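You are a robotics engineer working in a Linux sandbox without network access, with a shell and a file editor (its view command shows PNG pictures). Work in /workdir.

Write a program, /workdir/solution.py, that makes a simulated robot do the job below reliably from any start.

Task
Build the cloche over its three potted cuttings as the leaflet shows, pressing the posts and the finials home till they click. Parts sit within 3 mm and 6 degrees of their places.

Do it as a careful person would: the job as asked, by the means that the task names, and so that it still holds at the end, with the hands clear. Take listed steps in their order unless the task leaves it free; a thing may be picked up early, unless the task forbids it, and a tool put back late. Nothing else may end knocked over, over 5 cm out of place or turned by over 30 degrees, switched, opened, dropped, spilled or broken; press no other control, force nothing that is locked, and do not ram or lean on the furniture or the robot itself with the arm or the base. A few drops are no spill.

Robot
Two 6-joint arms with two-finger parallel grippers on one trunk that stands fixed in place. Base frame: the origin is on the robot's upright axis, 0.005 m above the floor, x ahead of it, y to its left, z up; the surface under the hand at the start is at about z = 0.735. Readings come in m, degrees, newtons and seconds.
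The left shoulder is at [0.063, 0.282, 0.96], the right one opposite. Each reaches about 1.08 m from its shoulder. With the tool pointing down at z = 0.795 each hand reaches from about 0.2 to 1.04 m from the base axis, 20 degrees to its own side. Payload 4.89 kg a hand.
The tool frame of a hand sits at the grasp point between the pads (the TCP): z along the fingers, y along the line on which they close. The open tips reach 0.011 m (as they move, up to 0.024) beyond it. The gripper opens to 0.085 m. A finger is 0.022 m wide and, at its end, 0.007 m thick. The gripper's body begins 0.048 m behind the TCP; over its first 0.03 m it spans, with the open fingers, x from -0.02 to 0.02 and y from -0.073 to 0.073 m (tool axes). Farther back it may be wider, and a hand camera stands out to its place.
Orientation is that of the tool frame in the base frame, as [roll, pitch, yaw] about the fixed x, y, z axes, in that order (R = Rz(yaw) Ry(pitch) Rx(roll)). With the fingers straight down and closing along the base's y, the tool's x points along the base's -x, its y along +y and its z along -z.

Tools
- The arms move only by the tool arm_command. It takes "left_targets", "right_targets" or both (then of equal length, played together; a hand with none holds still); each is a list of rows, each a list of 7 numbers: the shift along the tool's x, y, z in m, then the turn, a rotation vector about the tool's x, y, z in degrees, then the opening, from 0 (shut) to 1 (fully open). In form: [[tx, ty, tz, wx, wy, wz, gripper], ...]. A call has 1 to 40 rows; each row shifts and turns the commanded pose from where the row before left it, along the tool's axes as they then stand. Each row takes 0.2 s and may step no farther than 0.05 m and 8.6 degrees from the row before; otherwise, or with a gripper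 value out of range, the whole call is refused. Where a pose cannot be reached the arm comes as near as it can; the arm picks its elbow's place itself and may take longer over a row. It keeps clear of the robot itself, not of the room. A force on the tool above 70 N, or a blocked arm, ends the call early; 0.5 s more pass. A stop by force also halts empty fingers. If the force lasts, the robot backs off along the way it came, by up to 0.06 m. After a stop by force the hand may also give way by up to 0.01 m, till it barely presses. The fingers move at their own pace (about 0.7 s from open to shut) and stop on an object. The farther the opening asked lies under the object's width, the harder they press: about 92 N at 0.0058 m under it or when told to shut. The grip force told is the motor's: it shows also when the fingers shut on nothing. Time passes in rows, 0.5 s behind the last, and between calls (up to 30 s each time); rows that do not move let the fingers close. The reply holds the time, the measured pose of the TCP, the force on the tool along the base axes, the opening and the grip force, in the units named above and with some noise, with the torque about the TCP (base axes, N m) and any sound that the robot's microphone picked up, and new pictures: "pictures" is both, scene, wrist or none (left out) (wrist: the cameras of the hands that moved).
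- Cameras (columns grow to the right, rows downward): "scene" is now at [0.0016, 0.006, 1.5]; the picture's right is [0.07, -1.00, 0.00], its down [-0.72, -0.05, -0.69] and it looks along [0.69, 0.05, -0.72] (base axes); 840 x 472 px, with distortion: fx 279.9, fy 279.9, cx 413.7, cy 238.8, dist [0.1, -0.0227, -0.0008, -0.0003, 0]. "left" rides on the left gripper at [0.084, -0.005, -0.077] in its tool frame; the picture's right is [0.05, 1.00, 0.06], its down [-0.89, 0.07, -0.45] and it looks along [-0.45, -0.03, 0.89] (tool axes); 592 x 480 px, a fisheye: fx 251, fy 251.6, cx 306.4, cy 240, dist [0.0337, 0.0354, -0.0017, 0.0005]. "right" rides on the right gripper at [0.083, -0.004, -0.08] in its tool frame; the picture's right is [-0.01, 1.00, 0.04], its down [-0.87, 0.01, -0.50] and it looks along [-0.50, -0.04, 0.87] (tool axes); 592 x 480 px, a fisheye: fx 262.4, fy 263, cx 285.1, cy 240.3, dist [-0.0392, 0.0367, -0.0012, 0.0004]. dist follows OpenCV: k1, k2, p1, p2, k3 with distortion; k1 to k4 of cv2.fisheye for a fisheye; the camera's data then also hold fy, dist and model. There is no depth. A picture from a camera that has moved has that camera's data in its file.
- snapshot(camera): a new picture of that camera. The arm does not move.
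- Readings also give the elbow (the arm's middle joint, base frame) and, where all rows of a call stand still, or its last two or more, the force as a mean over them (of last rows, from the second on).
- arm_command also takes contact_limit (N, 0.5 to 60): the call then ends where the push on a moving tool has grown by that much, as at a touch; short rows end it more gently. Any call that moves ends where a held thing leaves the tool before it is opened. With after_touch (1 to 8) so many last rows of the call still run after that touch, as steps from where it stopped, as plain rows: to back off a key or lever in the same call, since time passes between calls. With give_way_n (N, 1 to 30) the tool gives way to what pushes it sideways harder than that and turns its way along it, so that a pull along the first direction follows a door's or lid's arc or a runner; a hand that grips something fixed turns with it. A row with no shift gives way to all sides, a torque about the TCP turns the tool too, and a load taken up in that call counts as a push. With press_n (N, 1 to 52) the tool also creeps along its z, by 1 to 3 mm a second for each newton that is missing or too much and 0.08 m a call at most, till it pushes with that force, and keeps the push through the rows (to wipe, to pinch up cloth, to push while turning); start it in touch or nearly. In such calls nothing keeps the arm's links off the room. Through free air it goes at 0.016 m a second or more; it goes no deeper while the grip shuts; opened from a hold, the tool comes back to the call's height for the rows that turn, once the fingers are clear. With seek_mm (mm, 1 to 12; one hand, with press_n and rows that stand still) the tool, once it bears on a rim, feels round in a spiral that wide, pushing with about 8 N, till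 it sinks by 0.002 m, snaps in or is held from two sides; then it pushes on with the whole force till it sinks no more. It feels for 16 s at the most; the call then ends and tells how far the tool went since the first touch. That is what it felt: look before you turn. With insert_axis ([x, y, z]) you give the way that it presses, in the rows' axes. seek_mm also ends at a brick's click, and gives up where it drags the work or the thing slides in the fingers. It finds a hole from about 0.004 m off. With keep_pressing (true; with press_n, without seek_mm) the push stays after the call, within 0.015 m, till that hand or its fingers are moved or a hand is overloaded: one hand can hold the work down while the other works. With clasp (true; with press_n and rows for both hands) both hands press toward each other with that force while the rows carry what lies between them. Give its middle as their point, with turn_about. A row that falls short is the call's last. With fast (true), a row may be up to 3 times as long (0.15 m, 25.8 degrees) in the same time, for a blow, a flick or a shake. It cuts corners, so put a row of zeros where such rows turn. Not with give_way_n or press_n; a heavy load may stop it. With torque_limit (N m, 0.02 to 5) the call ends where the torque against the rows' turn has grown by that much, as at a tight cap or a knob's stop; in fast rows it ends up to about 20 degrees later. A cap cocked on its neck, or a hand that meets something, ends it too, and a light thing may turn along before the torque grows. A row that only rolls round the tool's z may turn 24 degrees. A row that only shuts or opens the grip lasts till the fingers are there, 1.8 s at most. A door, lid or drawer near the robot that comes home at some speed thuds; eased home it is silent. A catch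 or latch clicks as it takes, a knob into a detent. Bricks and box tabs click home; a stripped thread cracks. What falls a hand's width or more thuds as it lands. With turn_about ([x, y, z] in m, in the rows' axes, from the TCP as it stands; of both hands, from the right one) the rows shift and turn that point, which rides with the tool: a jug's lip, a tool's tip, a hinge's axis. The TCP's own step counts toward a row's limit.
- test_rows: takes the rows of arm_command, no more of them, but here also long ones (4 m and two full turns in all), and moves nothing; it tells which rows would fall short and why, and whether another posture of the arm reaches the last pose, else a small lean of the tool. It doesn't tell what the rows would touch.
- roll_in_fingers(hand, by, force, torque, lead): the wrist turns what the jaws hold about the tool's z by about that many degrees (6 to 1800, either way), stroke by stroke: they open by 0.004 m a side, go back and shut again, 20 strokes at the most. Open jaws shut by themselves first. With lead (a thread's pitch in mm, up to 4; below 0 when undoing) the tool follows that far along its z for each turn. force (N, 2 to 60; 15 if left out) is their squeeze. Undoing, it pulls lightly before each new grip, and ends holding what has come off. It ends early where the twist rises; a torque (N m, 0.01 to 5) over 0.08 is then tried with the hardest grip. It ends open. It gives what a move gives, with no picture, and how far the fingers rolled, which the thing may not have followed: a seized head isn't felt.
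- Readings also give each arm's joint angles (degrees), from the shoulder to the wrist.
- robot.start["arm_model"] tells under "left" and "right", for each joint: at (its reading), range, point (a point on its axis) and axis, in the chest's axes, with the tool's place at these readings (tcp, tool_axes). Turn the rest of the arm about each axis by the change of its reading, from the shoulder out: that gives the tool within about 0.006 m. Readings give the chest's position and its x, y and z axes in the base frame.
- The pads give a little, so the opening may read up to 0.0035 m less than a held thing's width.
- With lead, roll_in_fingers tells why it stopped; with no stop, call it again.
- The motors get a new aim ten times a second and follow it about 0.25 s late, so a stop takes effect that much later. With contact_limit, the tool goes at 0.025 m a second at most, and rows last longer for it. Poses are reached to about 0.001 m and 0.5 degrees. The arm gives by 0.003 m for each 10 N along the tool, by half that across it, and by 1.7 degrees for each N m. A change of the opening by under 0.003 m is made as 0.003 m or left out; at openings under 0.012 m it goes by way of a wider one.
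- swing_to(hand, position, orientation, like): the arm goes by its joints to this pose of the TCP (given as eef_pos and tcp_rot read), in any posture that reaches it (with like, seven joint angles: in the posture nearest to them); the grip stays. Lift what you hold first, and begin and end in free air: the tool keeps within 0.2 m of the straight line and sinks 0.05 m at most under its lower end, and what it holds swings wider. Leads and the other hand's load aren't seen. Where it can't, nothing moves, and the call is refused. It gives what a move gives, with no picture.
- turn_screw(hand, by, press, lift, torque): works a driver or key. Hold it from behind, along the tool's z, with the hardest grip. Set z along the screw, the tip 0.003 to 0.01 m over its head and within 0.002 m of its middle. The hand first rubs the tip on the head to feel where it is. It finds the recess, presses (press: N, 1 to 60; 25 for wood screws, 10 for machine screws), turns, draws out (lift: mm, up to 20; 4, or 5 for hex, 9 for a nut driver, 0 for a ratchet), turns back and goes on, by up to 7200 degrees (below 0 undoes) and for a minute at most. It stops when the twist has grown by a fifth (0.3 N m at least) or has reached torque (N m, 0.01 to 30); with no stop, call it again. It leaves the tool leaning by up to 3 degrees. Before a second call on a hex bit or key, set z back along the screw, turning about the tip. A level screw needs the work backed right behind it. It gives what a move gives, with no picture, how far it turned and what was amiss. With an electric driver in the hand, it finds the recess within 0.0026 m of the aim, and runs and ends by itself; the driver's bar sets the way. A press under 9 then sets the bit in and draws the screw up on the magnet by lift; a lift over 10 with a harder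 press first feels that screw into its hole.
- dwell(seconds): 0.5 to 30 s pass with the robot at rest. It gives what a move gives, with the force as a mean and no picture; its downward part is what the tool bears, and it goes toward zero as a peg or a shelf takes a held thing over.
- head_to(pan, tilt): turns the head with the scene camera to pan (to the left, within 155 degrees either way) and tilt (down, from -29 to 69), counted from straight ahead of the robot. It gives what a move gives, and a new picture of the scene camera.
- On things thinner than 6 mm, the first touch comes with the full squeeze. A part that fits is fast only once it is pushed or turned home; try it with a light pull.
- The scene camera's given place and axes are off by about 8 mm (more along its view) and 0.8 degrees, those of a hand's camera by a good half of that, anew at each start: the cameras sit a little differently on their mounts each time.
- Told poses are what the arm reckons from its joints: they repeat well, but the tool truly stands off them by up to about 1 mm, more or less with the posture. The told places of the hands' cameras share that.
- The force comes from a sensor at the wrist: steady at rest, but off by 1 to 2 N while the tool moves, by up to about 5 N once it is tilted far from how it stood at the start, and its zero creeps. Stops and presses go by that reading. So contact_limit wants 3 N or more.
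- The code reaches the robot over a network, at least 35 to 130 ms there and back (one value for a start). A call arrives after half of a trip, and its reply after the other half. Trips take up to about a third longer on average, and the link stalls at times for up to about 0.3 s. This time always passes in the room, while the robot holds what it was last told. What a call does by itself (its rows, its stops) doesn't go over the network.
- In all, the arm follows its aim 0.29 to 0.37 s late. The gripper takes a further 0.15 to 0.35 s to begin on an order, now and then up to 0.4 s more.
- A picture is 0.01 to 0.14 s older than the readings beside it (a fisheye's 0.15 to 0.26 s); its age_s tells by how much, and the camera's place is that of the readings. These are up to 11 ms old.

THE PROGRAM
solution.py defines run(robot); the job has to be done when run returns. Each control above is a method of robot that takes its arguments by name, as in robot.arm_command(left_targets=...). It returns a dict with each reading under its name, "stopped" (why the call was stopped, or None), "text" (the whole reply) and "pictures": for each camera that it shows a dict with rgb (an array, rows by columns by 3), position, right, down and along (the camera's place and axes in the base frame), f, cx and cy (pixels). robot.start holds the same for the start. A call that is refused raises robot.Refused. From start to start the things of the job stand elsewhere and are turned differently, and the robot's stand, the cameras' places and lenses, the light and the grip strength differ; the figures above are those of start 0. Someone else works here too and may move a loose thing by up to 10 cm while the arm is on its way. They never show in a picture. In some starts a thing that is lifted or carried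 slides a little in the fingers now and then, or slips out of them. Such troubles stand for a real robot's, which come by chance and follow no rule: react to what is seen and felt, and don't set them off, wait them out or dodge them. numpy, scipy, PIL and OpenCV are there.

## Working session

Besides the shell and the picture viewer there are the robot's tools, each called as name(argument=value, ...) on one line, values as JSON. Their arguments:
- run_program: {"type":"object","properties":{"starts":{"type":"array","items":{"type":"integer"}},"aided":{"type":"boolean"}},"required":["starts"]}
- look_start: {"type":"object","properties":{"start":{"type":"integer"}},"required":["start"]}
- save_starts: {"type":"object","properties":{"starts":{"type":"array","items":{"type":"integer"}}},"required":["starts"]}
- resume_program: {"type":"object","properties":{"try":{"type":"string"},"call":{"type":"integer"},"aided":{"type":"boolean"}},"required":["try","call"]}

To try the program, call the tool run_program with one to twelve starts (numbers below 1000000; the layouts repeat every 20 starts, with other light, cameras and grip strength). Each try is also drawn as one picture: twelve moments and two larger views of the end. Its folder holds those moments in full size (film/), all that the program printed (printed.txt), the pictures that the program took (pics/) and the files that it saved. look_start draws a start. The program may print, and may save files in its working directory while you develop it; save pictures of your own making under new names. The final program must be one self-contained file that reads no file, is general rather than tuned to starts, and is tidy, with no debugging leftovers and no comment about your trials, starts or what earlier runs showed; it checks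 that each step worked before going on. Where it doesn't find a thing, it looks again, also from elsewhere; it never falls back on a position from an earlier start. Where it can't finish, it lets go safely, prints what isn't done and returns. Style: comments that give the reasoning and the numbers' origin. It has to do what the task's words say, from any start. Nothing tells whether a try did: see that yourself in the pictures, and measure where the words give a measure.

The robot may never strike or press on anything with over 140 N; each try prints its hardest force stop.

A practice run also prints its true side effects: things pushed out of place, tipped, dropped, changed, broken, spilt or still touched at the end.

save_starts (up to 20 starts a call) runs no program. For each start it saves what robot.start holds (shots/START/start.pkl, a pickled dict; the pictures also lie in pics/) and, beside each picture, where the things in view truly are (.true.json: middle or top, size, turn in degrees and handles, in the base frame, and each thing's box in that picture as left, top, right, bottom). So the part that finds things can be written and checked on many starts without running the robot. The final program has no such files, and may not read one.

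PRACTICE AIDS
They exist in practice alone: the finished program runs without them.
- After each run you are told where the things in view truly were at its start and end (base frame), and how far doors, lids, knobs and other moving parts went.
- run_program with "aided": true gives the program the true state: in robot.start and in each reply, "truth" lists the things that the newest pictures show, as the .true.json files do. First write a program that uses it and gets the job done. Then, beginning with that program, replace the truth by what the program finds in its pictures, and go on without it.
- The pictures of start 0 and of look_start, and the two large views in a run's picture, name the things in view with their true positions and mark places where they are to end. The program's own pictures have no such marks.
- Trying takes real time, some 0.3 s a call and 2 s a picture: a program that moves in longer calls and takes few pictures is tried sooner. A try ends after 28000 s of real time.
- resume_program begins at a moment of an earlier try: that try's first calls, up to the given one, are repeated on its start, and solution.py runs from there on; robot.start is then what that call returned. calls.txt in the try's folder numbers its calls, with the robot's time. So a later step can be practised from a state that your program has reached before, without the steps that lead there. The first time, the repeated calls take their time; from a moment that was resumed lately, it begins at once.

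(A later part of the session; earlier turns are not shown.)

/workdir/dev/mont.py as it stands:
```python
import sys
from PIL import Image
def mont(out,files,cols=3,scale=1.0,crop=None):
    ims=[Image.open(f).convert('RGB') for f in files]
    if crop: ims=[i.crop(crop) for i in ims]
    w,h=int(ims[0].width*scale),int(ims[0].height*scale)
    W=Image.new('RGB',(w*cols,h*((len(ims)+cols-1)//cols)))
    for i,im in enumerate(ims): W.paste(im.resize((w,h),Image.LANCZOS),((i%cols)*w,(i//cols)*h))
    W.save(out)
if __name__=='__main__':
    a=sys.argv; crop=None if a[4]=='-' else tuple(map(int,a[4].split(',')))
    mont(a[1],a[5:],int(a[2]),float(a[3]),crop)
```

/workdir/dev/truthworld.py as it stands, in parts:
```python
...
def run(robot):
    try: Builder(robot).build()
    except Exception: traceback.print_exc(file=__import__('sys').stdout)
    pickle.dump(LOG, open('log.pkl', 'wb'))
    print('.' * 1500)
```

run_program(starts=[4,5,6,7,8,9,10,11], aided=true)

```text
start 4: the program ran to its end; ended at 512 s after 321 calls; force stops 0; side effects: none; picture: runs/013_start4/film.png
truly, at the start (base frame, m): cloche base middle [0.823, -0.025, 0.745], turned 10.0 degrees; potted coleus cutting middle [0.648, 0.059, 0.775], turned -119.0 degrees; potted coleus cutting middle [0.617, -0.034, 0.775], turned -80.0 degrees; potted coleus cutting middle [0.61, -0.089, 0.775], turned 45.0 degrees; short acrylic pane middle [0.929, -0.379, 0.792], turned -103.0 degrees; short acrylic pane middle [0.895, -0.372, 0.792], turned -103.0 degrees; long acrylic pane middle [0.862, -0.364, 0.792], turned -103.0 degrees; long acrylic pane middle [0.829, -0.356, 0.792], turned -103.0 degrees; cloche top frame middle [0.7, -0.271, 0.74], turned -106.0 degrees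; cloche roof middle [0.891, 0.193, 0.771], turned 88.0 degrees; grooved post middle [0.632, 0.298, 0.805], turned 114.0 degrees; grooved post middle [0.65, 0.254, 0.805], turned 32.0 degrees; grooved post middle [0.667, 0.21, 0.805], turned 131.0 degrees; grooved post middle [0.685, 0.166, 0.805], turned 80.0 degrees; brass finial middle [0.636, -0.495, 0.74], turned 88.0 degrees; brass finial middle [0.715, -0.428, 0.74], turned -80.0 degrees
truly, at the end (base frame, m): cloche base middle [0.682, -0.006, 0.745], turned 11.0 degrees; potted coleus cutting middle [0.635, -0.015, 0.783], turned -169.0 degrees; potted coleus cutting middle [0.683, -0.006, 0.783], turned -168.0 degrees; potted coleus cutting middle [0.731, 0.003, 0.783], turned 57.0 degrees; short acrylic pane middle [0.766, 0.01, 0.809], turned -79.0 degrees; short acrylic pane middle [0.599, -0.022, 0.809], turned -79.0 degrees; long acrylic pane middle [0.672, 0.05, 0.809], turned -169.0 degrees; long acrylic pane middle [0.693, -0.062, 0.809], turned -169.0 degrees; cloche top frame middle [0.682, -0.006, 0.869], turned -169.0 degrees; cloche roof middle [0.681, -0.007, 0.907], turned -169.0 degrees; grooved post middle [0.588, 0.034, 0.808], turned -170.0 degrees; grooved post middle [0.609, -0.077, 0.808], turned 11.0 degrees; grooved post middle [0.756, 0.066, 0.808], turned 101.0 degrees; grooved post middle [0.777, -0.046, 0.808], turned 11.0 degrees; brass finial middle [0.636, -0.495, 0.74], turned 88.0 degrees; brass finial middle [0.715, -0.428, 0.74], turned -80.0 degrees
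.54] 0
    grip short pane right 3.6 [  0.75   0.14 -83.03] 0.316
    inhand short pane [-0.63 -0.72 -0.59] 0 -0.2 3.6
    touch short pane -0.556
SET short pane [-0.13  0.88  0.34] 0
    grip short pane right 3.6 [  0.78   0.22 -83.3 ] 0.283
    inhand short pane [-0.05 -0.42 -0.7 ] 0 0.2 3.6
    touch short pane -0.557
SET short pane [0.32 0.1  0.34] 0
    grip long pane right 3.6 [  0.68   0.18 -82.23] 0.224
    inhand long pane [-0.04  0.06  0.1 ] 0 -0.2 3.6
    touch long pane -0.457
SET long pane [-0.11  0.1   0.34] 0
    grip long pane right 3.6 [  0.72   0.   -82.71] 0.0
    inhand long pane [-0.55  0.35 -1.  ] 0 -0.2 3.6
    touch long pane -0.457
SET long pane [-0.87  0.09  0.34] 0
    grip frame right 20.8 [  0.51   0.06 -71.11] 0.2
    inhand frame [-0.49  0.02 -0.34] 0 -0.2 20.8
    touch frame 0.846
SET frame [0.   0.   0.64] 0
    grip roof left 11.2 [ 0.77  0.1  85.92] 0.1
    inhand roof [ 0.85 -0.73 -0.38] 0 -0.1 11.2
    touch roof 0.286
SET roof [1.17 0.79 0.49] 0
.........................................................................................................................................................................................................................................................................................................................................................................................................................................................................................................................................................................................................................................................................................................................................................................................................................................................................................................................................................................................................................................................................................................................................................................................................................................................................................................................................................................................................................................................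...................................................................................................

start 5: the program ran to its end; ended at 493 s after 302 calls; force stops 0; side effects: none; picture: runs/013_start5/film.png
truly, at the start (base frame, m): cloche base middle [0.651, 0.129, 0.751], turned 4.0 degrees; potted coleus cutting middle [0.484, 0.111, 0.782], turned -85.0 degrees; potted coleus cutting middle [0.839, 0.043, 0.782], turned 114.0 degrees; potted coleus cutting middle [0.672, -0.04, 0.782], turned 47.0 degrees; short acrylic pane middle [0.668, 0.364, 0.799], turned 100.0 degrees; short acrylic pane middle [0.702, 0.37, 0.799], turned 100.0 degrees; long acrylic pane middle [0.737, 0.376, 0.799], turned 100.0 degrees; long acrylic pane middle [0.772, 0.382, 0.799], turned 100.0 degrees; cloche top frame middle [0.556, -0.173, 0.745], turned -88.0 degrees; cloche roof middle [0.817, -0.202, 0.778], turned 100.0 degrees; grooved post middle [0.533, 0.444, 0.813], turned 113.0 degrees; grooved post middle [0.533, 0.395, 0.813], turned -38.0 degrees; grooved post middle [0.532, 0.346, 0.813], turned -165.0 degrees; grooved post middle [0.532, 0.298, 0.813], turned 34.0 degrees; brass finial middle [0.559, -0.35, 0.746], turned -28.0 degrees; brass finial middle [0.658, -0.122, 0.746], turned -146.0 degrees
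truly, at the end (base frame, m): cloche base middle [0.651, 0.128, 0.751], turned 4.0 degrees; potted coleus cutting middle [0.701, 0.132, 0.789], turned -56.0 degrees; potted coleus cutting middle [0.6, 0.125, 0.789], turned 139.0 degrees; potted coleus cutting middle [0.651, 0.128, 0.789], turned -11.0 degrees; short acrylic pane middle [0.563, 0.121, 0.817], turned 94.0 degrees; short acrylic pane middle [0.739, 0.134, 0.817], turned 94.0 degrees; long acrylic pane middle [0.646, 0.186, 0.817], turned -176.0 degrees; long acrylic pane middle [0.654, 0.069, 0.817], turned -176.0 degrees; cloche top frame middle [0.651, 0.128, 0.878], turned 4.0 degrees; cloche roof middle [0.651, 0.128, 0.918], turned -176.0 degrees; grooved post middle [0.742, 0.076, 0.816], turned -176.0 degrees; grooved post middle [0.567, 0.064, 0.816], turned -86.0 degrees; grooved post middle [0.734, 0.193, 0.816], turned -86.0 degrees; grooved post middle [0.559, 0.181, 0.816], turned 4.0 degrees; brass finial middle [0.559, -0.35, 0.746], turned -28.0 degrees; brass finial middle [0.658, -0.122, 0.746], turned -146.0 degrees
8
SET post [-0.8  -0.13  0.15] 0
    grip short pane left 4.0 [ 0.53  0.01 87.28] 0.2
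    inhand short pane [-0.4  -0.01 -0.26] 0 -0.2 4.0
    touch short pane 0.558
SET short pane [-0.84  0.15  0.56] 0
    grip short pane left 4.0 [ 0.56  0.1  87.38] 0.1
    inhand short pane [ 0.23  0.44 -0.66] 0 -0.2 4.0
    touch short pane 0.157
SET short pane [-0.15 -0.08  0.56] 0
    grip long pane left 4.0 [ 0.6  -0.2  87.59] 0.2
    inhand long pane [ 0.81 -0.53  0.04] 0 -0.1 4.0
    touch long pane 0.557
SET long pane [0.94 0.58 0.56] 0
    grip long pane left 4.0 [ 0.63 -0.09 87.74] 0.224
    inhand long pane [ 0.73 -0.56  0.14] 0 0.1 4.0
    touch long pane 0.159
SET long pane [1.12 0.28 0.56] 0
    grip frame left 21.5 [ 0.71  0.17 50.67] 0.316
    inhand frame [ 0.96 -0.3   0.06] 0 -0.8 21.5
    touch frame 0.751
SET frame [0.   0.   0.55] 0
    grip roof right 11.5 [ 0.7   0.21 86.24] 0.224
    inhand roof [-0.16 -0.39 -0.25] 0 -0.1 11.5
    touch roof 0.064
SET roof [0.   0.   0.16] 0
...............................................................................................................................................................................................................................................................................................................................................................................................................................................................................................................................................................................................................................................................................................................................................................................................................................................................................................................................................................................................................................................................................................................................................................................................................................................................................................................................................................................................................................................................................................................................................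.............

start 6: the program ran to its end; ended at 549 s after 337 calls; force stops 0; side effects: none; picture: runs/013_start6/film.png
truly, at the start (base frame, m): cloche base middle [0.635, 0.025, 0.754], turned -75.0 degrees; potted coleus cutting middle [0.495, 0.114, 0.783], turned 47.0 degrees; potted coleus cutting middle [0.487, -0.03, 0.783], turned -75.0 degrees; potted coleus cutting middle [0.762, -0.122, 0.783], turned -23.0 degrees; short acrylic pane middle [0.602, 0.253, 0.8], turned 106.0 degrees; short acrylic pane middle [0.634, 0.262, 0.8], turned 106.0 degrees; long acrylic pane middle [0.667, 0.271, 0.8], turned 106.0 degrees; long acrylic pane middle [0.699, 0.28, 0.8], turned 106.0 degrees; cloche top frame middle [0.564, -0.253, 0.749], turned -82.0 degrees; cloche roof middle [0.793, -0.247, 0.78], turned -177.0 degrees; grooved post middle [0.48, 0.363, 0.813], turned 145.0 degrees; grooved post middle [0.501, 0.321, 0.813], turned 135.0 degrees; grooved post middle [0.521, 0.279, 0.813], turned -73.0 degrees; grooved post middle [0.542, 0.237, 0.813], turned 10.0 degrees; brass finial middle [0.69, -0.468, 0.75], turned -19.0 degrees; brass finial middle [0.609, -0.393, 0.75], turned -108.0 degrees
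truly, at the end (base frame, m): cloche base middle [0.635, 0.025, 0.754], turned -75.0 degrees; potted coleus cutting middle [0.622, 0.072, 0.791], turned 60.0 degrees; potted coleus cutting middle [0.648, -0.021, 0.791], turned -75.0 degrees; potted coleus cutting middle [0.635, 0.024, 0.791], turned 75.0 degrees; short acrylic pane middle [0.613, 0.106, 0.817], turned -165.0 degrees; short acrylic pane middle [0.657, -0.056, 0.817], turned -165.0 degrees; long acrylic pane middle [0.69, 0.039, 0.817], turned 105.0 degrees; long acrylic pane middle [0.581, 0.011, 0.817], turned 105.0 degrees; cloche top frame middle [0.635, 0.024, 0.875], turned -75.0 degrees; cloche roof middle [0.635, 0.025, 0.913], turned -75.0 degrees; grooved post middle [0.603, -0.071, 0.816], turned 105.0 degrees; grooved post middle [0.56, 0.091, 0.816], turned -165.0 degrees; grooved post middle [0.711, -0.042, 0.816], turned -165.0 degrees; grooved post middle [0.668, 0.12, 0.816], turned 15.0 degrees; brass finial middle [0.69, -0.468, 0.75], turned -19.0 degrees; brass finial middle [0.609, -0.393, 0.75], turned -108.0 degrees
[-0.77 -0.06  0.65] 0
    grip short pane left 3.7 [ 0.52  0.06 71.76] 0.141
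    inhand short pane [-0.36 -0.26 -0.03] 0 -0.0 3.7
    touch short pane 0.744
SET short pane [-0.29  0.26 -0.16] 0
    grip short pane left 3.7 [ 0.49 -0.28 70.43] 0.3
    inhand short pane [0.07 0.48 0.27] 0 -0.1 3.7
    touch short pane 0.443
SET short pane [ 0.29 -0.26 -0.16] 0
    grip long pane left 3.7 [ 0.54 -0.13 72.55] 0.141
    inhand long pane [ 1.07 -0.33  0.57] 0 0.1 3.7
    touch long pane 0.079
SET long pane [-0.71 -0.94 -0.16] 0
    grip long pane left 3.7 [ 0.57 -0.06 73.51] 0.2
    inhand long pane [-0.19 -0.07  0.26] 0 0.0 3.7
    touch long pane 0.642
SET long pane [ 0.45 -0.03 -0.16] 0
    grip frame right 20.5 [  0.38   0.31 -94.37] 0.316
    inhand frame [-0.07  0.09 -0.27] 0 0.1 20.5
    touch frame 0.95
SET frame [ 0.97 -0.26  1.25] 0
    grip roof right 11.3 [ 0.66 -0.1   0.37] 0.316
    inhand roof [ 0.66  0.08 -0.05] 0 0.4 11.3
    touch roof 0.533
SET roof [ 0.   -0.    0.24] 0
......................................................................................................................................................................................................................................................................................................................................................................................................................................................................................................................................................................................................................................................................................................................................................................................................................................................................................................................................................................................................................................................................................................................................................................................................................................................................................................................................................................................................................................................................................................................................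......................

start 7: the program ran to its end; ended at 495 s after 318 calls; force stops 0; side effects: none; picture: runs/013_start7/film.png
truly, at the start (base frame, m): cloche base middle [0.661, -0.076, 0.747], turned -99.0 degrees; potted coleus cutting middle [0.798, 0.094, 0.778], turned 125.0 degrees; potted coleus cutting middle [0.487, -0.081, 0.778], turned 114.0 degrees; potted coleus cutting middle [0.622, 0.104, 0.778], turned 10.0 degrees; short acrylic pane middle [0.666, 0.199, 0.795], turned 71.0 degrees; short acrylic pane middle [0.699, 0.187, 0.795], turned 71.0 degrees; long acrylic pane middle [0.733, 0.176, 0.795], turned 71.0 degrees; long acrylic pane middle [0.766, 0.165, 0.795], turned 71.0 degrees; cloche top frame middle [0.56, -0.332, 0.742], turned -84.0 degrees; cloche roof middle [0.733, -0.341, 0.774], turned -87.0 degrees; grooved post middle [0.555, 0.169, 0.809], turned 172.0 degrees; grooved post middle [0.548, 0.121, 0.809], turned -53.0 degrees; grooved post middle [0.541, 0.072, 0.809], turned 93.0 degrees; grooved post middle [0.535, 0.024, 0.809], turned -86.0 degrees; brass finial middle [0.478, -0.518, 0.743], turned -128.0 degrees; brass finial middle [0.601, -0.49, 0.743], turned -3.0 degrees
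truly, at the end (base frame, m): cloche base middle [0.652, -0.059, 0.747], turned -100.0 degrees; potted coleus cutting middle [0.652, -0.058, 0.786], turned 81.0 degrees; potted coleus cutting middle [0.661, -0.01, 0.786], turned 141.0 degrees; potted coleus cutting middle [0.644, -0.109, 0.786], turned 126.0 degrees; short acrylic pane middle [0.668, 0.027, 0.813], turned -10.0 degrees; short acrylic pane middle [0.637, -0.145, 0.813], turned -10.0 degrees; long acrylic pane middle [0.594, -0.049, 0.813], turned -100.0 degrees; long acrylic pane middle [0.71, -0.068, 0.813], turned -100.0 degrees; cloche top frame middle [0.652, -0.059, 0.874], turned -100.0 degrees; cloche roof middle [0.652, -0.059, 0.914], turned 80.0 degrees; grooved post middle [0.695, -0.156, 0.812], turned 80.0 degrees; grooved post middle [0.609, 0.037, 0.812], turned -100.0 degrees; grooved post middle [0.725, 0.017, 0.812], turned 170.0 degrees; grooved post middle [0.58, -0.136, 0.812], turned -100.0 degrees; brass finial middle [0.478, -0.518, 0.743], turned -128.0 degrees; brass finial middle [0.601, -0.49, 0.743], turned -3.0 degrees
0.18] 0
    grip short pane left 4.1 [  0.56   0.31 -78.77] 0.316
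    inhand short pane [ 0.   -0.05  0.39] 0 -0.0 4.1
    touch short pane 0.229
SET short pane [ 0.82 -0.41 -0.37] 0
    grip short pane left 4.1 [  0.6    0.23 -79.44] 0.283
    inhand short pane [-0.81 -0.28  0.89] 0 -0.1 4.1
    touch short pane -0.861
SET short pane [ 0.16  0.58 -0.37] 0
    grip long pane left 4.1 [  0.63   0.02 -80.  ] 0.1
    inhand long pane [0.13 0.05 0.69] 0 0.1 4.1
    touch long pane 0.227
SET long pane [ 0.22 -0.23 -0.37] 0
    grip long pane left 4.1 [  0.67   0.16 -80.43] 0.283
    inhand long pane [0.55 0.16 0.29] 0 0.0 4.1
    touch long pane -0.074
SET long pane [-1.21  0.06 -0.37] 0
    grip frame right 21.3 [   0.36    0.   -102.61] 0.0
    inhand frame [-0.38  0.31  0.35] 0 0.1 21.3
    touch frame 0.324
SET frame [-0.    0.   -0.08] 0
    grip roof right 11.6 [ 0.59 -0.1  82.25] 0.1
    inhand roof [-0.06 -0.15  0.44] 0 0.2 11.6
    touch roof -0.342
SET roof [ 0.    0.   -0.44] 0
...........................................................................................................................................................................................................................................................................................................................................................................................................................................................................................................................................................................................................................................................................................................................................................................................................................................................................................................................................................................................................................................................................................................................................................................................................................................................................................................................................................................................................................................................................................................................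.................................

start 8: the program ran to its end; ended at 525 s after 319 calls; force stops 0; side effects: none; picture: runs/013_start8/film.png
truly, at the start (base frame, m): cloche base middle [0.703, 0.064, 0.762], turned -95.0 degrees; potted coleus cutting middle [0.71, 0.484, 0.792], turned -76.0 degrees; potted coleus cutting middle [0.567, 0.004, 0.792], turned -133.0 degrees; potted coleus cutting middle [0.583, -0.35, 0.792], turned -106.0 degrees; short acrylic pane middle [0.716, 0.3, 0.809], turned 71.0 degrees; short acrylic pane middle [0.749, 0.288, 0.809], turned 71.0 degrees; long acrylic pane middle [0.781, 0.277, 0.809], turned 71.0 degrees; long acrylic pane middle [0.814, 0.265, 0.809], turned 71.0 degrees; cloche top frame middle [0.599, -0.197, 0.756], turned -104.0 degrees; cloche roof middle [0.776, -0.264, 0.788], turned 44.0 degrees; grooved post middle [0.603, 0.365, 0.823], turned -137.0 degrees; grooved post middle [0.601, 0.317, 0.823], turned 125.0 degrees; grooved post middle [0.599, 0.268, 0.823], turned 178.0 degrees; grooved post middle [0.596, 0.22, 0.823], turned 55.0 degrees; brass finial middle [0.519, -0.327, 0.757], turned 80.0 degrees; brass finial middle [0.843, 0.031, 0.757], turned -163.0 degrees
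truly, at the end (base frame, m): cloche base middle [0.703, 0.046, 0.762], turned -94.0 degrees; potted coleus cutting middle [0.703, 0.046, 0.8], turned -94.0 degrees; potted coleus cutting middle [0.699, -0.004, 0.8], turned 176.0 degrees; potted coleus cutting middle [0.708, 0.096, 0.8], turned -80.0 degrees; short acrylic pane middle [0.709, 0.133, 0.827], turned -4.0 degrees; short acrylic pane middle [0.697, -0.041, 0.827], turned -4.0 degrees; long acrylic pane middle [0.645, 0.05, 0.827], turned -94.0 degrees; long acrylic pane middle [0.761, 0.042, 0.827], turned -94.0 degrees; cloche top frame middle [0.703, 0.046, 0.888], turned -94.0 degrees; cloche roof middle [0.703, 0.046, 0.927], turned 86.0 degrees; grooved post middle [0.755, -0.045, 0.826], turned 176.0 degrees; grooved post middle [0.767, 0.129, 0.826], turned 86.0 degrees; grooved post middle [0.652, 0.137, 0.826], turned 86.0 degrees; grooved post middle [0.639, -0.037, 0.826], turned -4.0 degrees; brass finial middle [0.519, -0.327, 0.757], turned 80.0 degrees; brass finial middle [0.843, 0.031, 0.757], turned -163.0 degrees
01  0.26] 0
    grip short pane left 3.9 [  0.59   0.12 -69.53] 0.283
    inhand short pane [-0.01  0.32 -0.26] 0 0.0 3.9
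    touch short pane 0.243
SET short pane [-0.08  0.07 -0.16] 0
    grip short pane left 3.9 [  0.62  -0.19 -70.99] 0.316
    inhand short pane [-0.12 -0.09 -0.46] 0 -0.2 3.9
    touch short pane 0.344
SET short pane [ 0.08 -0.07 -0.16] 0
    grip long pane left 3.9 [  0.65   0.16 -71.74] 0.224
    inhand long pane [ 0.09 -0.1  -0.06] 0 0.1 3.9
    touch long pane 0.343
SET long pane [ 0.06 -0.01 -0.16] 0
    grip long pane left 3.9 [  0.69   0.1  -72.65] 0.1
    inhand long pane [-0.21 -0.09  0.14] 0 0.0 3.9
    touch long pane 0.243
SET long pane [-0.06  0.01 -0.16] 0
    grip frame right 21.1 [  0.44   0.04 -64.21] 0.1
    inhand frame [-0.76 -0.41 -0.81] 0 -0.2 21.1
    touch frame 0.54
SET frame [0.   0.   1.04] 0
    grip roof right 11.7 [  0.65   0.13 -42.32] 0.2
    inhand roof [ 0.05 -0.05 -0.49] 0 0.2 11.7
    touch roof 0.436
SET roof [0.   0.   0.74] 0
............................................................................................................................................................................................................................................................................................................................................................................................................................................................................................................................................................................................................................................................................................................................................................................................................................................................................................................................................................................................................................................................................................................................................................................................................................................................................................................................................................................................................................................................................................................................................................

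start 9: the program ran to its end; ended at 488 s after 316 calls; force stops 0; side effects: cl base hangs over the edge; picture: runs/013_start9/film.png
truly, at the start (base frame, m): cloche base middle [0.824, -0.024, 0.759], turned -48.0 degrees; potted coleus cutting middle [0.636, 0.044, 0.788], turned 77.0 degrees; potted coleus cutting middle [0.674, -0.017, 0.788], turned 9.0 degrees; potted coleus cutting middle [0.664, -0.093, 0.788], turned -14.0 degrees; short acrylic pane middle [0.824, 0.204, 0.805], turned 123.0 degrees; short acrylic pane middle [0.853, 0.222, 0.805], turned 123.0 degrees; long acrylic pane middle [0.882, 0.241, 0.805], turned 123.0 degrees; long acrylic pane middle [0.91, 0.259, 0.805], turned 123.0 degrees; cloche top frame middle [0.67, -0.319, 0.753], turned -106.0 degrees; cloche roof middle [0.847, -0.411, 0.785], turned -26.0 degrees; grooved post middle [0.7, 0.284, 0.818], turned -7.0 degrees; grooved post middle [0.693, 0.238, 0.818], turned 63.0 degrees; grooved post middle [0.686, 0.191, 0.818], turned 144.0 degrees; grooved post middle [0.679, 0.144, 0.818], turned -145.0 degrees; brass finial middle [0.573, -0.429, 0.754], turned 24.0 degrees; brass finial middle [0.642, -0.555, 0.754], turned 17.0 degrees
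truly, at the end (base frame, m): cloche base middle [0.636, -0.044, 0.759], turned -48.0 degrees; potted coleus cutting middle [0.603, -0.007, 0.796], turned 132.0 degrees; potted coleus cutting middle [0.669, -0.08, 0.796], turned -62.0 degrees; potted coleus cutting middle [0.636, -0.044, 0.796], turned -137.0 degrees; short acrylic pane middle [0.579, 0.02, 0.822], turned -138.0 degrees; short acrylic pane middle [0.692, -0.107, 0.822], turned -138.0 degrees; long acrylic pane middle [0.594, -0.082, 0.822], turned 132.0 degrees; long acrylic pane middle [0.678, -0.006, 0.822], turned 132.0 degrees; cloche top frame middle [0.636, -0.044, 0.882], turned 132.0 degrees; cloche roof middle [0.636, -0.044, 0.92], turned -48.0 degrees; grooved post middle [0.536, -0.019, 0.821], turned -138.0 degrees; grooved post middle [0.735, -0.069, 0.821], turned 42.0 degrees; grooved post middle [0.621, 0.057, 0.821], turned 42.0 degrees; grooved post middle [0.651, -0.145, 0.821], turned -138.0 degrees; brass finial middle [0.573, -0.429, 0.754], turned 24.0 degrees; brass finial middle [0.642, -0.555, 0.754], turned 17.0 degrees

SET post [0.13 0.43 0.46] 0
    grip short pane left 3.6 [ 0.71  0.13 50.85] 0.2
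    inhand short pane [-0.34 -0.67  0.51] 0 0.3 3.6
    touch short pane 0.544
SET short pane [-0.47 -0.3   0.34] 0
    grip short pane left 3.6 [ 0.73  0.04 52.25] 0.224
    inhand short pane [0.1  0.04 0.1 ] 0 0.1 3.6
    touch short pane 0.542
SET short pane [ 1.21 -0.37  0.34] 0
    grip long pane left 3.6 [ 0.76 -0.1  53.97] 0.224
    inhand long pane [-0.74 -0.13  0.2 ] 0 -0.3 3.6
    touch long pane 0.244
SET long pane [-0.14 -0.33  0.34] 0
    grip long pane left 3.6 [ 0.78 -0.14 55.08] 0.141
    inhand long pane [-0.3   0.41  0.  ] 0 -0.1 3.6
    touch long pane 0.543
SET long pane [0.14 0.33 0.34] 0
    grip frame right 20.8 [  0.47  -0.02 -75.73] 0.1
    inhand frame [-0.31  0.08 -0.34] 0 -0.3 20.8
    touch frame 0.544
SET frame [0.   0.   0.64] 0
    grip roof right 11.2 [ 0.7   0.   16.84] 0.0
    inhand roof [ 0.34  0.35 -0.67] 0 -0.1 11.2
    touch roof -0.014
SET roof [0.   0.   0.49] 0
...........................................................................................................................................................................................................................................................................................................................................................................................................................................................................................................................................................................................................................................................................................................................................................................................................................................................................................................................................................................................................................................................................................................................................................................................................................................................................................................................................................................................................................................................................................................................................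.................

start 10: the program ran to its end; ended at 562 s after 332 calls; force stops 0; side effects: none; picture: runs/013_start10/film.png
truly, at the start (base frame, m): cloche base middle [0.795, 0.021, 0.744], turned 98.0 degrees; potted coleus cutting middle [0.583, 0.101, 0.775], turned 119.0 degrees; potted coleus cutting middle [0.59, -0.084, 0.775], turned -66.0 degrees; potted coleus cutting middle [0.576, 0.016, 0.775], turned 131.0 degrees; short acrylic pane middle [0.774, 0.269, 0.792], turned 79.0 degrees; short acrylic pane middle [0.809, 0.262, 0.792], turned 79.0 degrees; long acrylic pane middle [0.843, 0.255, 0.792], turned 79.0 degrees; long acrylic pane middle [0.878, 0.248, 0.792], turned 79.0 degrees; cloche top frame middle [0.624, -0.236, 0.738], turned -85.0 degrees; cloche roof middle [0.84, -0.227, 0.771], turned 161.0 degrees; grooved post middle [0.591, 0.344, 0.806], turned -173.0 degrees; grooved post middle [0.591, 0.295, 0.806], turned 164.0 degrees; grooved post middle [0.591, 0.246, 0.806], turned -67.0 degrees; grooved post middle [0.591, 0.197, 0.806], turned 110.0 degrees; brass finial middle [0.779, -0.447, 0.739], turned -155.0 degrees; brass finial middle [0.634, -0.382, 0.739], turned 126.0 degrees
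truly, at the end (base frame, m): cloche base middle [0.707, 0.042, 0.744], turned 98.0 degrees; potted coleus cutting middle [0.707, 0.043, 0.783], turned 38.0 degrees; potted coleus cutting middle [0.714, -0.008, 0.783], turned -37.0 degrees; potted coleus cutting middle [0.7, 0.092, 0.783], turned 112.0 degrees; short acrylic pane middle [0.695, 0.13, 0.81], turned 8.0 degrees; short acrylic pane middle [0.719, -0.045, 0.81], turned 8.0 degrees; long acrylic pane middle [0.649, 0.034, 0.81], turned -82.0 degrees; long acrylic pane middle [0.766, 0.051, 0.81], turned -82.0 degrees; cloche top frame middle [0.708, 0.042, 0.872], turned -82.0 degrees; cloche roof middle [0.707, 0.043, 0.912], turned -82.0 degrees; grooved post middle [0.636, 0.122, 0.809], turned -82.0 degrees; grooved post middle [0.753, 0.138, 0.809], turned 98.0 degrees; grooved post middle [0.778, -0.037, 0.809], turned -82.0 degrees; grooved post middle [0.661, -0.053, 0.809], turned 98.0 degrees; brass finial middle [0.779, -0.447, 0.739], turned -155.0 degrees; brass finial middle [0.634, -0.382, 0.739], turned 126.0 degrees
73 0.22 0.12] 0
    grip short pane left 4.0 [  0.64   0.28 -80.35] 0.316
    inhand short pane [ 0.29 -0.11 -0.42] 0 -0.2 4.0
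    touch short pane 0.485
SET short pane [ 0.22 -0.55  0.49] 0
    grip short pane left 4.0 [  0.68   0.15 -80.63] 0.361
    inhand short pane [ 0.57  0.01 -0.01] 0 0.0 4.0
    touch short pane 0.285
SET short pane [-0.36 -0.44  0.49] 0
    grip long pane left 4.0 [  0.71  -0.02 -81.31] 0.1
    inhand long pane [0.25 0.56 0.28] 0 0.1 4.0
    touch long pane 0.285
SET long pane [-0.15  0.4   0.49] 0
    grip long pane left 4.0 [  0.75   0.18 -81.6 ] 0.224
    inhand long pane [ 0.5   0.25 -0.31] 0 0.0 4.0
    touch long pane 0.486
SET long pane [-0.7   0.73  0.49] 0
    grip frame right 21.5 [  0.44   0.   -89.93] 0.0
    inhand frame [ 0.65 -0.8  -0.01] 0 0.1 21.5
    touch frame 1.18
SET frame [0.   0.   1.18] 0
    grip roof right 11.6 [ 0.71  0.04 23.47] 0.1
    inhand roof [ 1.7  -0.48 -0.84] 0 0.2 11.6
    touch roof 1.311
SET roof [-0.99  0.14  0.77] 0
............................................................................................................................................................................................................................................................................................................................................................................................................................................................................................................................................................................................................................................................................................................................................................................................................................................................................................................................................................................................................................................................................................................................................................................................................................................................................................................................................................................................................................................................................................................................................................

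start 11: the program ran to its end; ended at 399 s after 259 calls; force stops 0; side effects: cl pane is still touched; cl base hangs over the edge; picture: runs/013_start11/film.png
truly, at the start (base frame, m): cloche base middle [0.584, 0.264, 0.758], turned -83.0 degrees; potted coleus cutting middle [0.453, 0.273, 0.787], turned 153.0 degrees; potted coleus cutting middle [0.766, 0.118, 0.787], turned -9.0 degrees; potted coleus cutting middle [0.482, 0.207, 0.787], turned 28.0 degrees; short acrylic pane middle [0.796, -0.039, 0.803], turned 14.0 degrees; short acrylic pane middle [0.788, -0.006, 0.803], turned -166.0 degrees; long acrylic pane middle [0.785, 0.028, 0.803], turned -166.0 degrees; long acrylic pane middle [0.772, 0.059, 0.803], turned -166.0 degrees; cloche top frame middle [0.61, 0.016, 0.752], turned 87.0 degrees; cloche roof middle [0.662, 0.478, 0.783], turned -111.0 degrees; grooved post middle [0.435, 0.554, 0.816], turned -150.0 degrees; grooved post middle [0.446, 0.509, 0.816], turned -176.0 degrees; grooved post middle [0.458, 0.463, 0.816], turned 63.0 degrees; grooved post middle [0.469, 0.418, 0.816], turned -81.0 degrees; brass finial middle [0.679, -0.131, 0.753], turned 76.0 degrees; brass finial middle [0.63, -0.18, 0.753], turned 42.0 degrees
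truly, at the end (base frame, m): cloche base middle [0.445, 0.223, 0.758], turned -83.0 degrees; potted coleus cutting middle [0.452, 0.176, 0.794], turned 52.0 degrees; potted coleus cutting middle [0.446, 0.224, 0.794], turned -8.0 degrees; potted coleus cutting middle [0.439, 0.272, 0.794], turned 22.0 degrees; short acrylic pane middle [0.438, 0.303, 0.922], turned 10.0 degrees; short acrylic pane middle [0.455, 0.14, 0.82], turned -173.0 degrees; long acrylic pane middle [0.785, 0.028, 0.803], turned -166.0 degrees; long acrylic pane middle [0.772, 0.059, 0.803], turned -166.0 degrees; cloche top frame middle [0.61, 0.016, 0.752], turned 87.0 degrees; cloche roof middle [0.662, 0.478, 0.783], turned -111.0 degrees; grooved post middle [0.511, 0.147, 0.819], turned -173.0 degrees; grooved post middle [0.379, 0.3, 0.819], turned 97.0 degrees; grooved post middle [0.4, 0.133, 0.819], turned 7.0 degrees; grooved post middle [0.49, 0.314, 0.819], turned -173.0 degrees; brass finial middle [0.679, -0.131, 0.753], turned 76.0 degrees; brass finial middle [0.63, -0.18, 0.753], turned 42.0 degrees
(name)
    ~~~~~~~~~~~~^^^^^^
  File "solution.py", line 738, in install
    seat = self.set_in(hand, part)
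  File "solution.py", line 593, in set_in
    raise Setback(f"the {part.name} sticks {height() / MM:.0f} mm short of its seat")
<run_path>.Setback: the short pane sticks 102 mm short of its seat

During handling of the above exception, another exception occurred:

Traceback (most recent call last):
  File "solution.py", line 860, in run
    try: Builder(robot).build()
         ~~~~~~~~~~~~~~~~~~~~^^
  File "solution.py", line 766, in build
    self.recover()
    ~~~~~~~~~~~~^^
  File "solution.py", line 750, in recover
    self.world.lost(part, hand)
    ~~~~~~~~~~~~~~~^^^^^^^^^^^^
  File "solution.py", line 853, in lost
    if part.name != 'finial' and part.pose[2, 2] < .9 or hand.width > part.kind.width - 2.5 * MM: raise GiveUp('lost')
                                                                                                  ^^^^^^^^^^^^^^^^^^^^
<run_path>.GiveUp: lost
............................................................................................................................................................................................................................................................................................................................................................................................................................................................................................................................................................................................................................................................................................................................................................................................................................................................................................................................................................................................................................................................................................................................................................................................................................................................................................................................................................................................................................................................................................................................................................
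```

```bash
cd /workdir; for d in $(ls -d runs/013*); do echo == $d; grep -E "^ *(SLIP|MOVED|LOST|Setback|<run|.*Error|recover|not in)" $d/printed.txt | cut -c1-350; done
```

```text
== runs/013_start10
== runs/013_start11
Setback: the short pane sticks 102 mm short of its seat.
    recover 3.6 []
LOST short pane believed [438.25 303.61 871.41] table 0.745 [([0.438, 0.303, 0.922], 2, 10.0), ([0.455, 0.14, 0.82], 0, -173.0)]
<run_path>.Setback: the short pane sticks 102 mm short of its seat
<run_path>.GiveUp: lost
== runs/013_start4
== runs/013_start5
== runs/013_start6
== runs/013_start7
== runs/013_start8
== runs/013_start9
```

```bash
cd /workdir && sed -i "s/    print('.' \* 1500)//" dev/truthworld.py; sed -n '/grip short/,$p' runs/013_start11/printed.txt | head -24 | cut -c1-120; grep -h "wiggle" runs/013*/printed.txt | wc -l; grep -h -A1 "push" runs/013*/printed.txt | grep -v '^--' | paste - - | awk '{printf "%s | ", $0}' | tr -s ' \t' ' ' | cut -c1-1800; python dev/mont.py /tmp/m.png 4 1.0 200,130,600,330 shots/{0,1,2,3,4,5,6,7,8,9,10,11,12,13,14,15,16,17,18,19}/pics/*scene.png
```

```text
    grip short pane right 3.6 [0.75 0.19 6.41] 0.224
    inhand short pane [ 1.03 -0.08  0.47] 0 0.2 3.6
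    touch short pane 0.403
SET short pane [ 0.66 -0.44  0.7 ] 0
    grip short pane right 3.6 [ 0.74 -0.2   4.12] 0.2
    inhand short pane [ 0.79 -0.05  0.67] 0 -0.3 3.6
    touch short pane 106.402
    inhand short pane [ 0.41 -0.07  0.17] 1 0.2 3.6
      bear 106.402 [ 0.06  0.21 -0.04] 0.01
      wiggle 0.8 106.702 [-0.1  -0.34  0.02] -0.001
    touch short pane 103.202
      bear 103.202 [ 0.07 -0.57 -0.04] -0.001
      wiggle 1.3 103.602 [-3.96 -1.41  1.63] -0.041
    touch short pane 102.902
      bear 102.802 [-2.19 -1.09  3.93] -0.002
      wiggle 1.8 102.602 [-3.76 -0.87  3.63] -0.025
    touch short pane 103.702
      bear 103.602 [-1.3  -0.93  4.2 ] -0.011
      wiggle 2.4 102.002 [-3.25 -0.57  2.32] -0.006
    touch short pane 102.102
      bear 101.902 [-2.21 -0.21  4.51] 0.018
      wiggle 3.0 101.302 [-4.33 -0.03  4.03] 0.016
    touch short pane 102.102
      bear 102.002 [0.55 0.09 3.98] 0.041
8
 push [-1.7 0.52 31.57] 19.5 pressed 0.319 ['snap'] | push [-3.43 -1.98 34.14] 19.5 pressed 0.025 ['snap'] | push [-3.11 0.7 39.8 ] 19.5 pressed 1.078 ['snap'] | push [-3.09 -0.81 43.12] 19.5 pressed 0.024 ['snap'] | push [-3.27 -0.1 14.53] 18.9 pressed 0.593 ['snap'] | push [-4.64 0.42 19.14] 18.9 pressed -9.506 ['snap'] | push [-3.21 -0.45 15.39] 18.9 pressed 0.294 ['snap'] | push [-2.31 2.07 16.32] 18.9 pressed -0.105 ['snap'] | push [-1.7 2.3 13.12] 18.8 pressed 0.256 ['snap'] | push [-1.55 2.42 13.54] 18.8 pressed 0.456 ['snap'] | push [-1.23 1.79 13.19] 18.8 pressed 0.055 ['snap'] | push [-1.78 -0.87 12.92] 18.8 pressed 0.15 ['snap'] | push [-0.4 -0.2 12.78] 19.5 pressed 0.498 ['snap'] | push [-1.27 1.63 14.21] 19.5 pressed -0.149 ['snap'] | push [-1.85 -1.38 18.52] 19.5 pressed 0.393 ['snap'] | push [-1.48 3.03 20.61] 19.5 pressed -0.149 ['snap'] | push [-2.78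 -2.44 52.34] 18.4 pressed 0.349 ['snap'] | push [-5.04 1.63 50.38] 18.4 pressed 0.349 ['snap'] | push [-4.66 3.92 52.28] 18.4 pressed 0.349 ['snap'] | push [-3.71 0.45 52.44] 18.4 pressed 0.248 ['snap'] | push [-3.78 -2.93 48.76] 19.6 pressed 0.179 ['snap'] | push [-4.31 0.28 45.6 ] 19.6 pressed 0.378 ['snap'] | push [-3.84 0.83 34.87] 19.6 pressed 0.079 ['snap'] | push [-2.93 1.19 38.12] 19.6 pressed 0.178 ['snap'] | push [-3.33 -0.22 13.63] 19.1 pressed 0.162 ['snap'] | push [-4.21 2.74 19.63] 19.1 pressed 0.062 ['snap'] | push [-0.3 -0.95 12.31] 19.1 pressed 0.359 ['snap'] | push [-2.62 0.88 12.42] 19.1 pressed 0.162 ['snap'] | push [-3.87 2.31 32.48] 18.7 pressed 0.055 ['snap'] | push [-2.77 2.63 29.97] 18.7 pressed 0.455 ['snap'] | push [-3.87 2.18 28.43] 18.7 pressed 0.152 ['snap'] | push [-2.21 3.25 24.8 ] 18.7 pressed 0.154 ['snap'] | 
```

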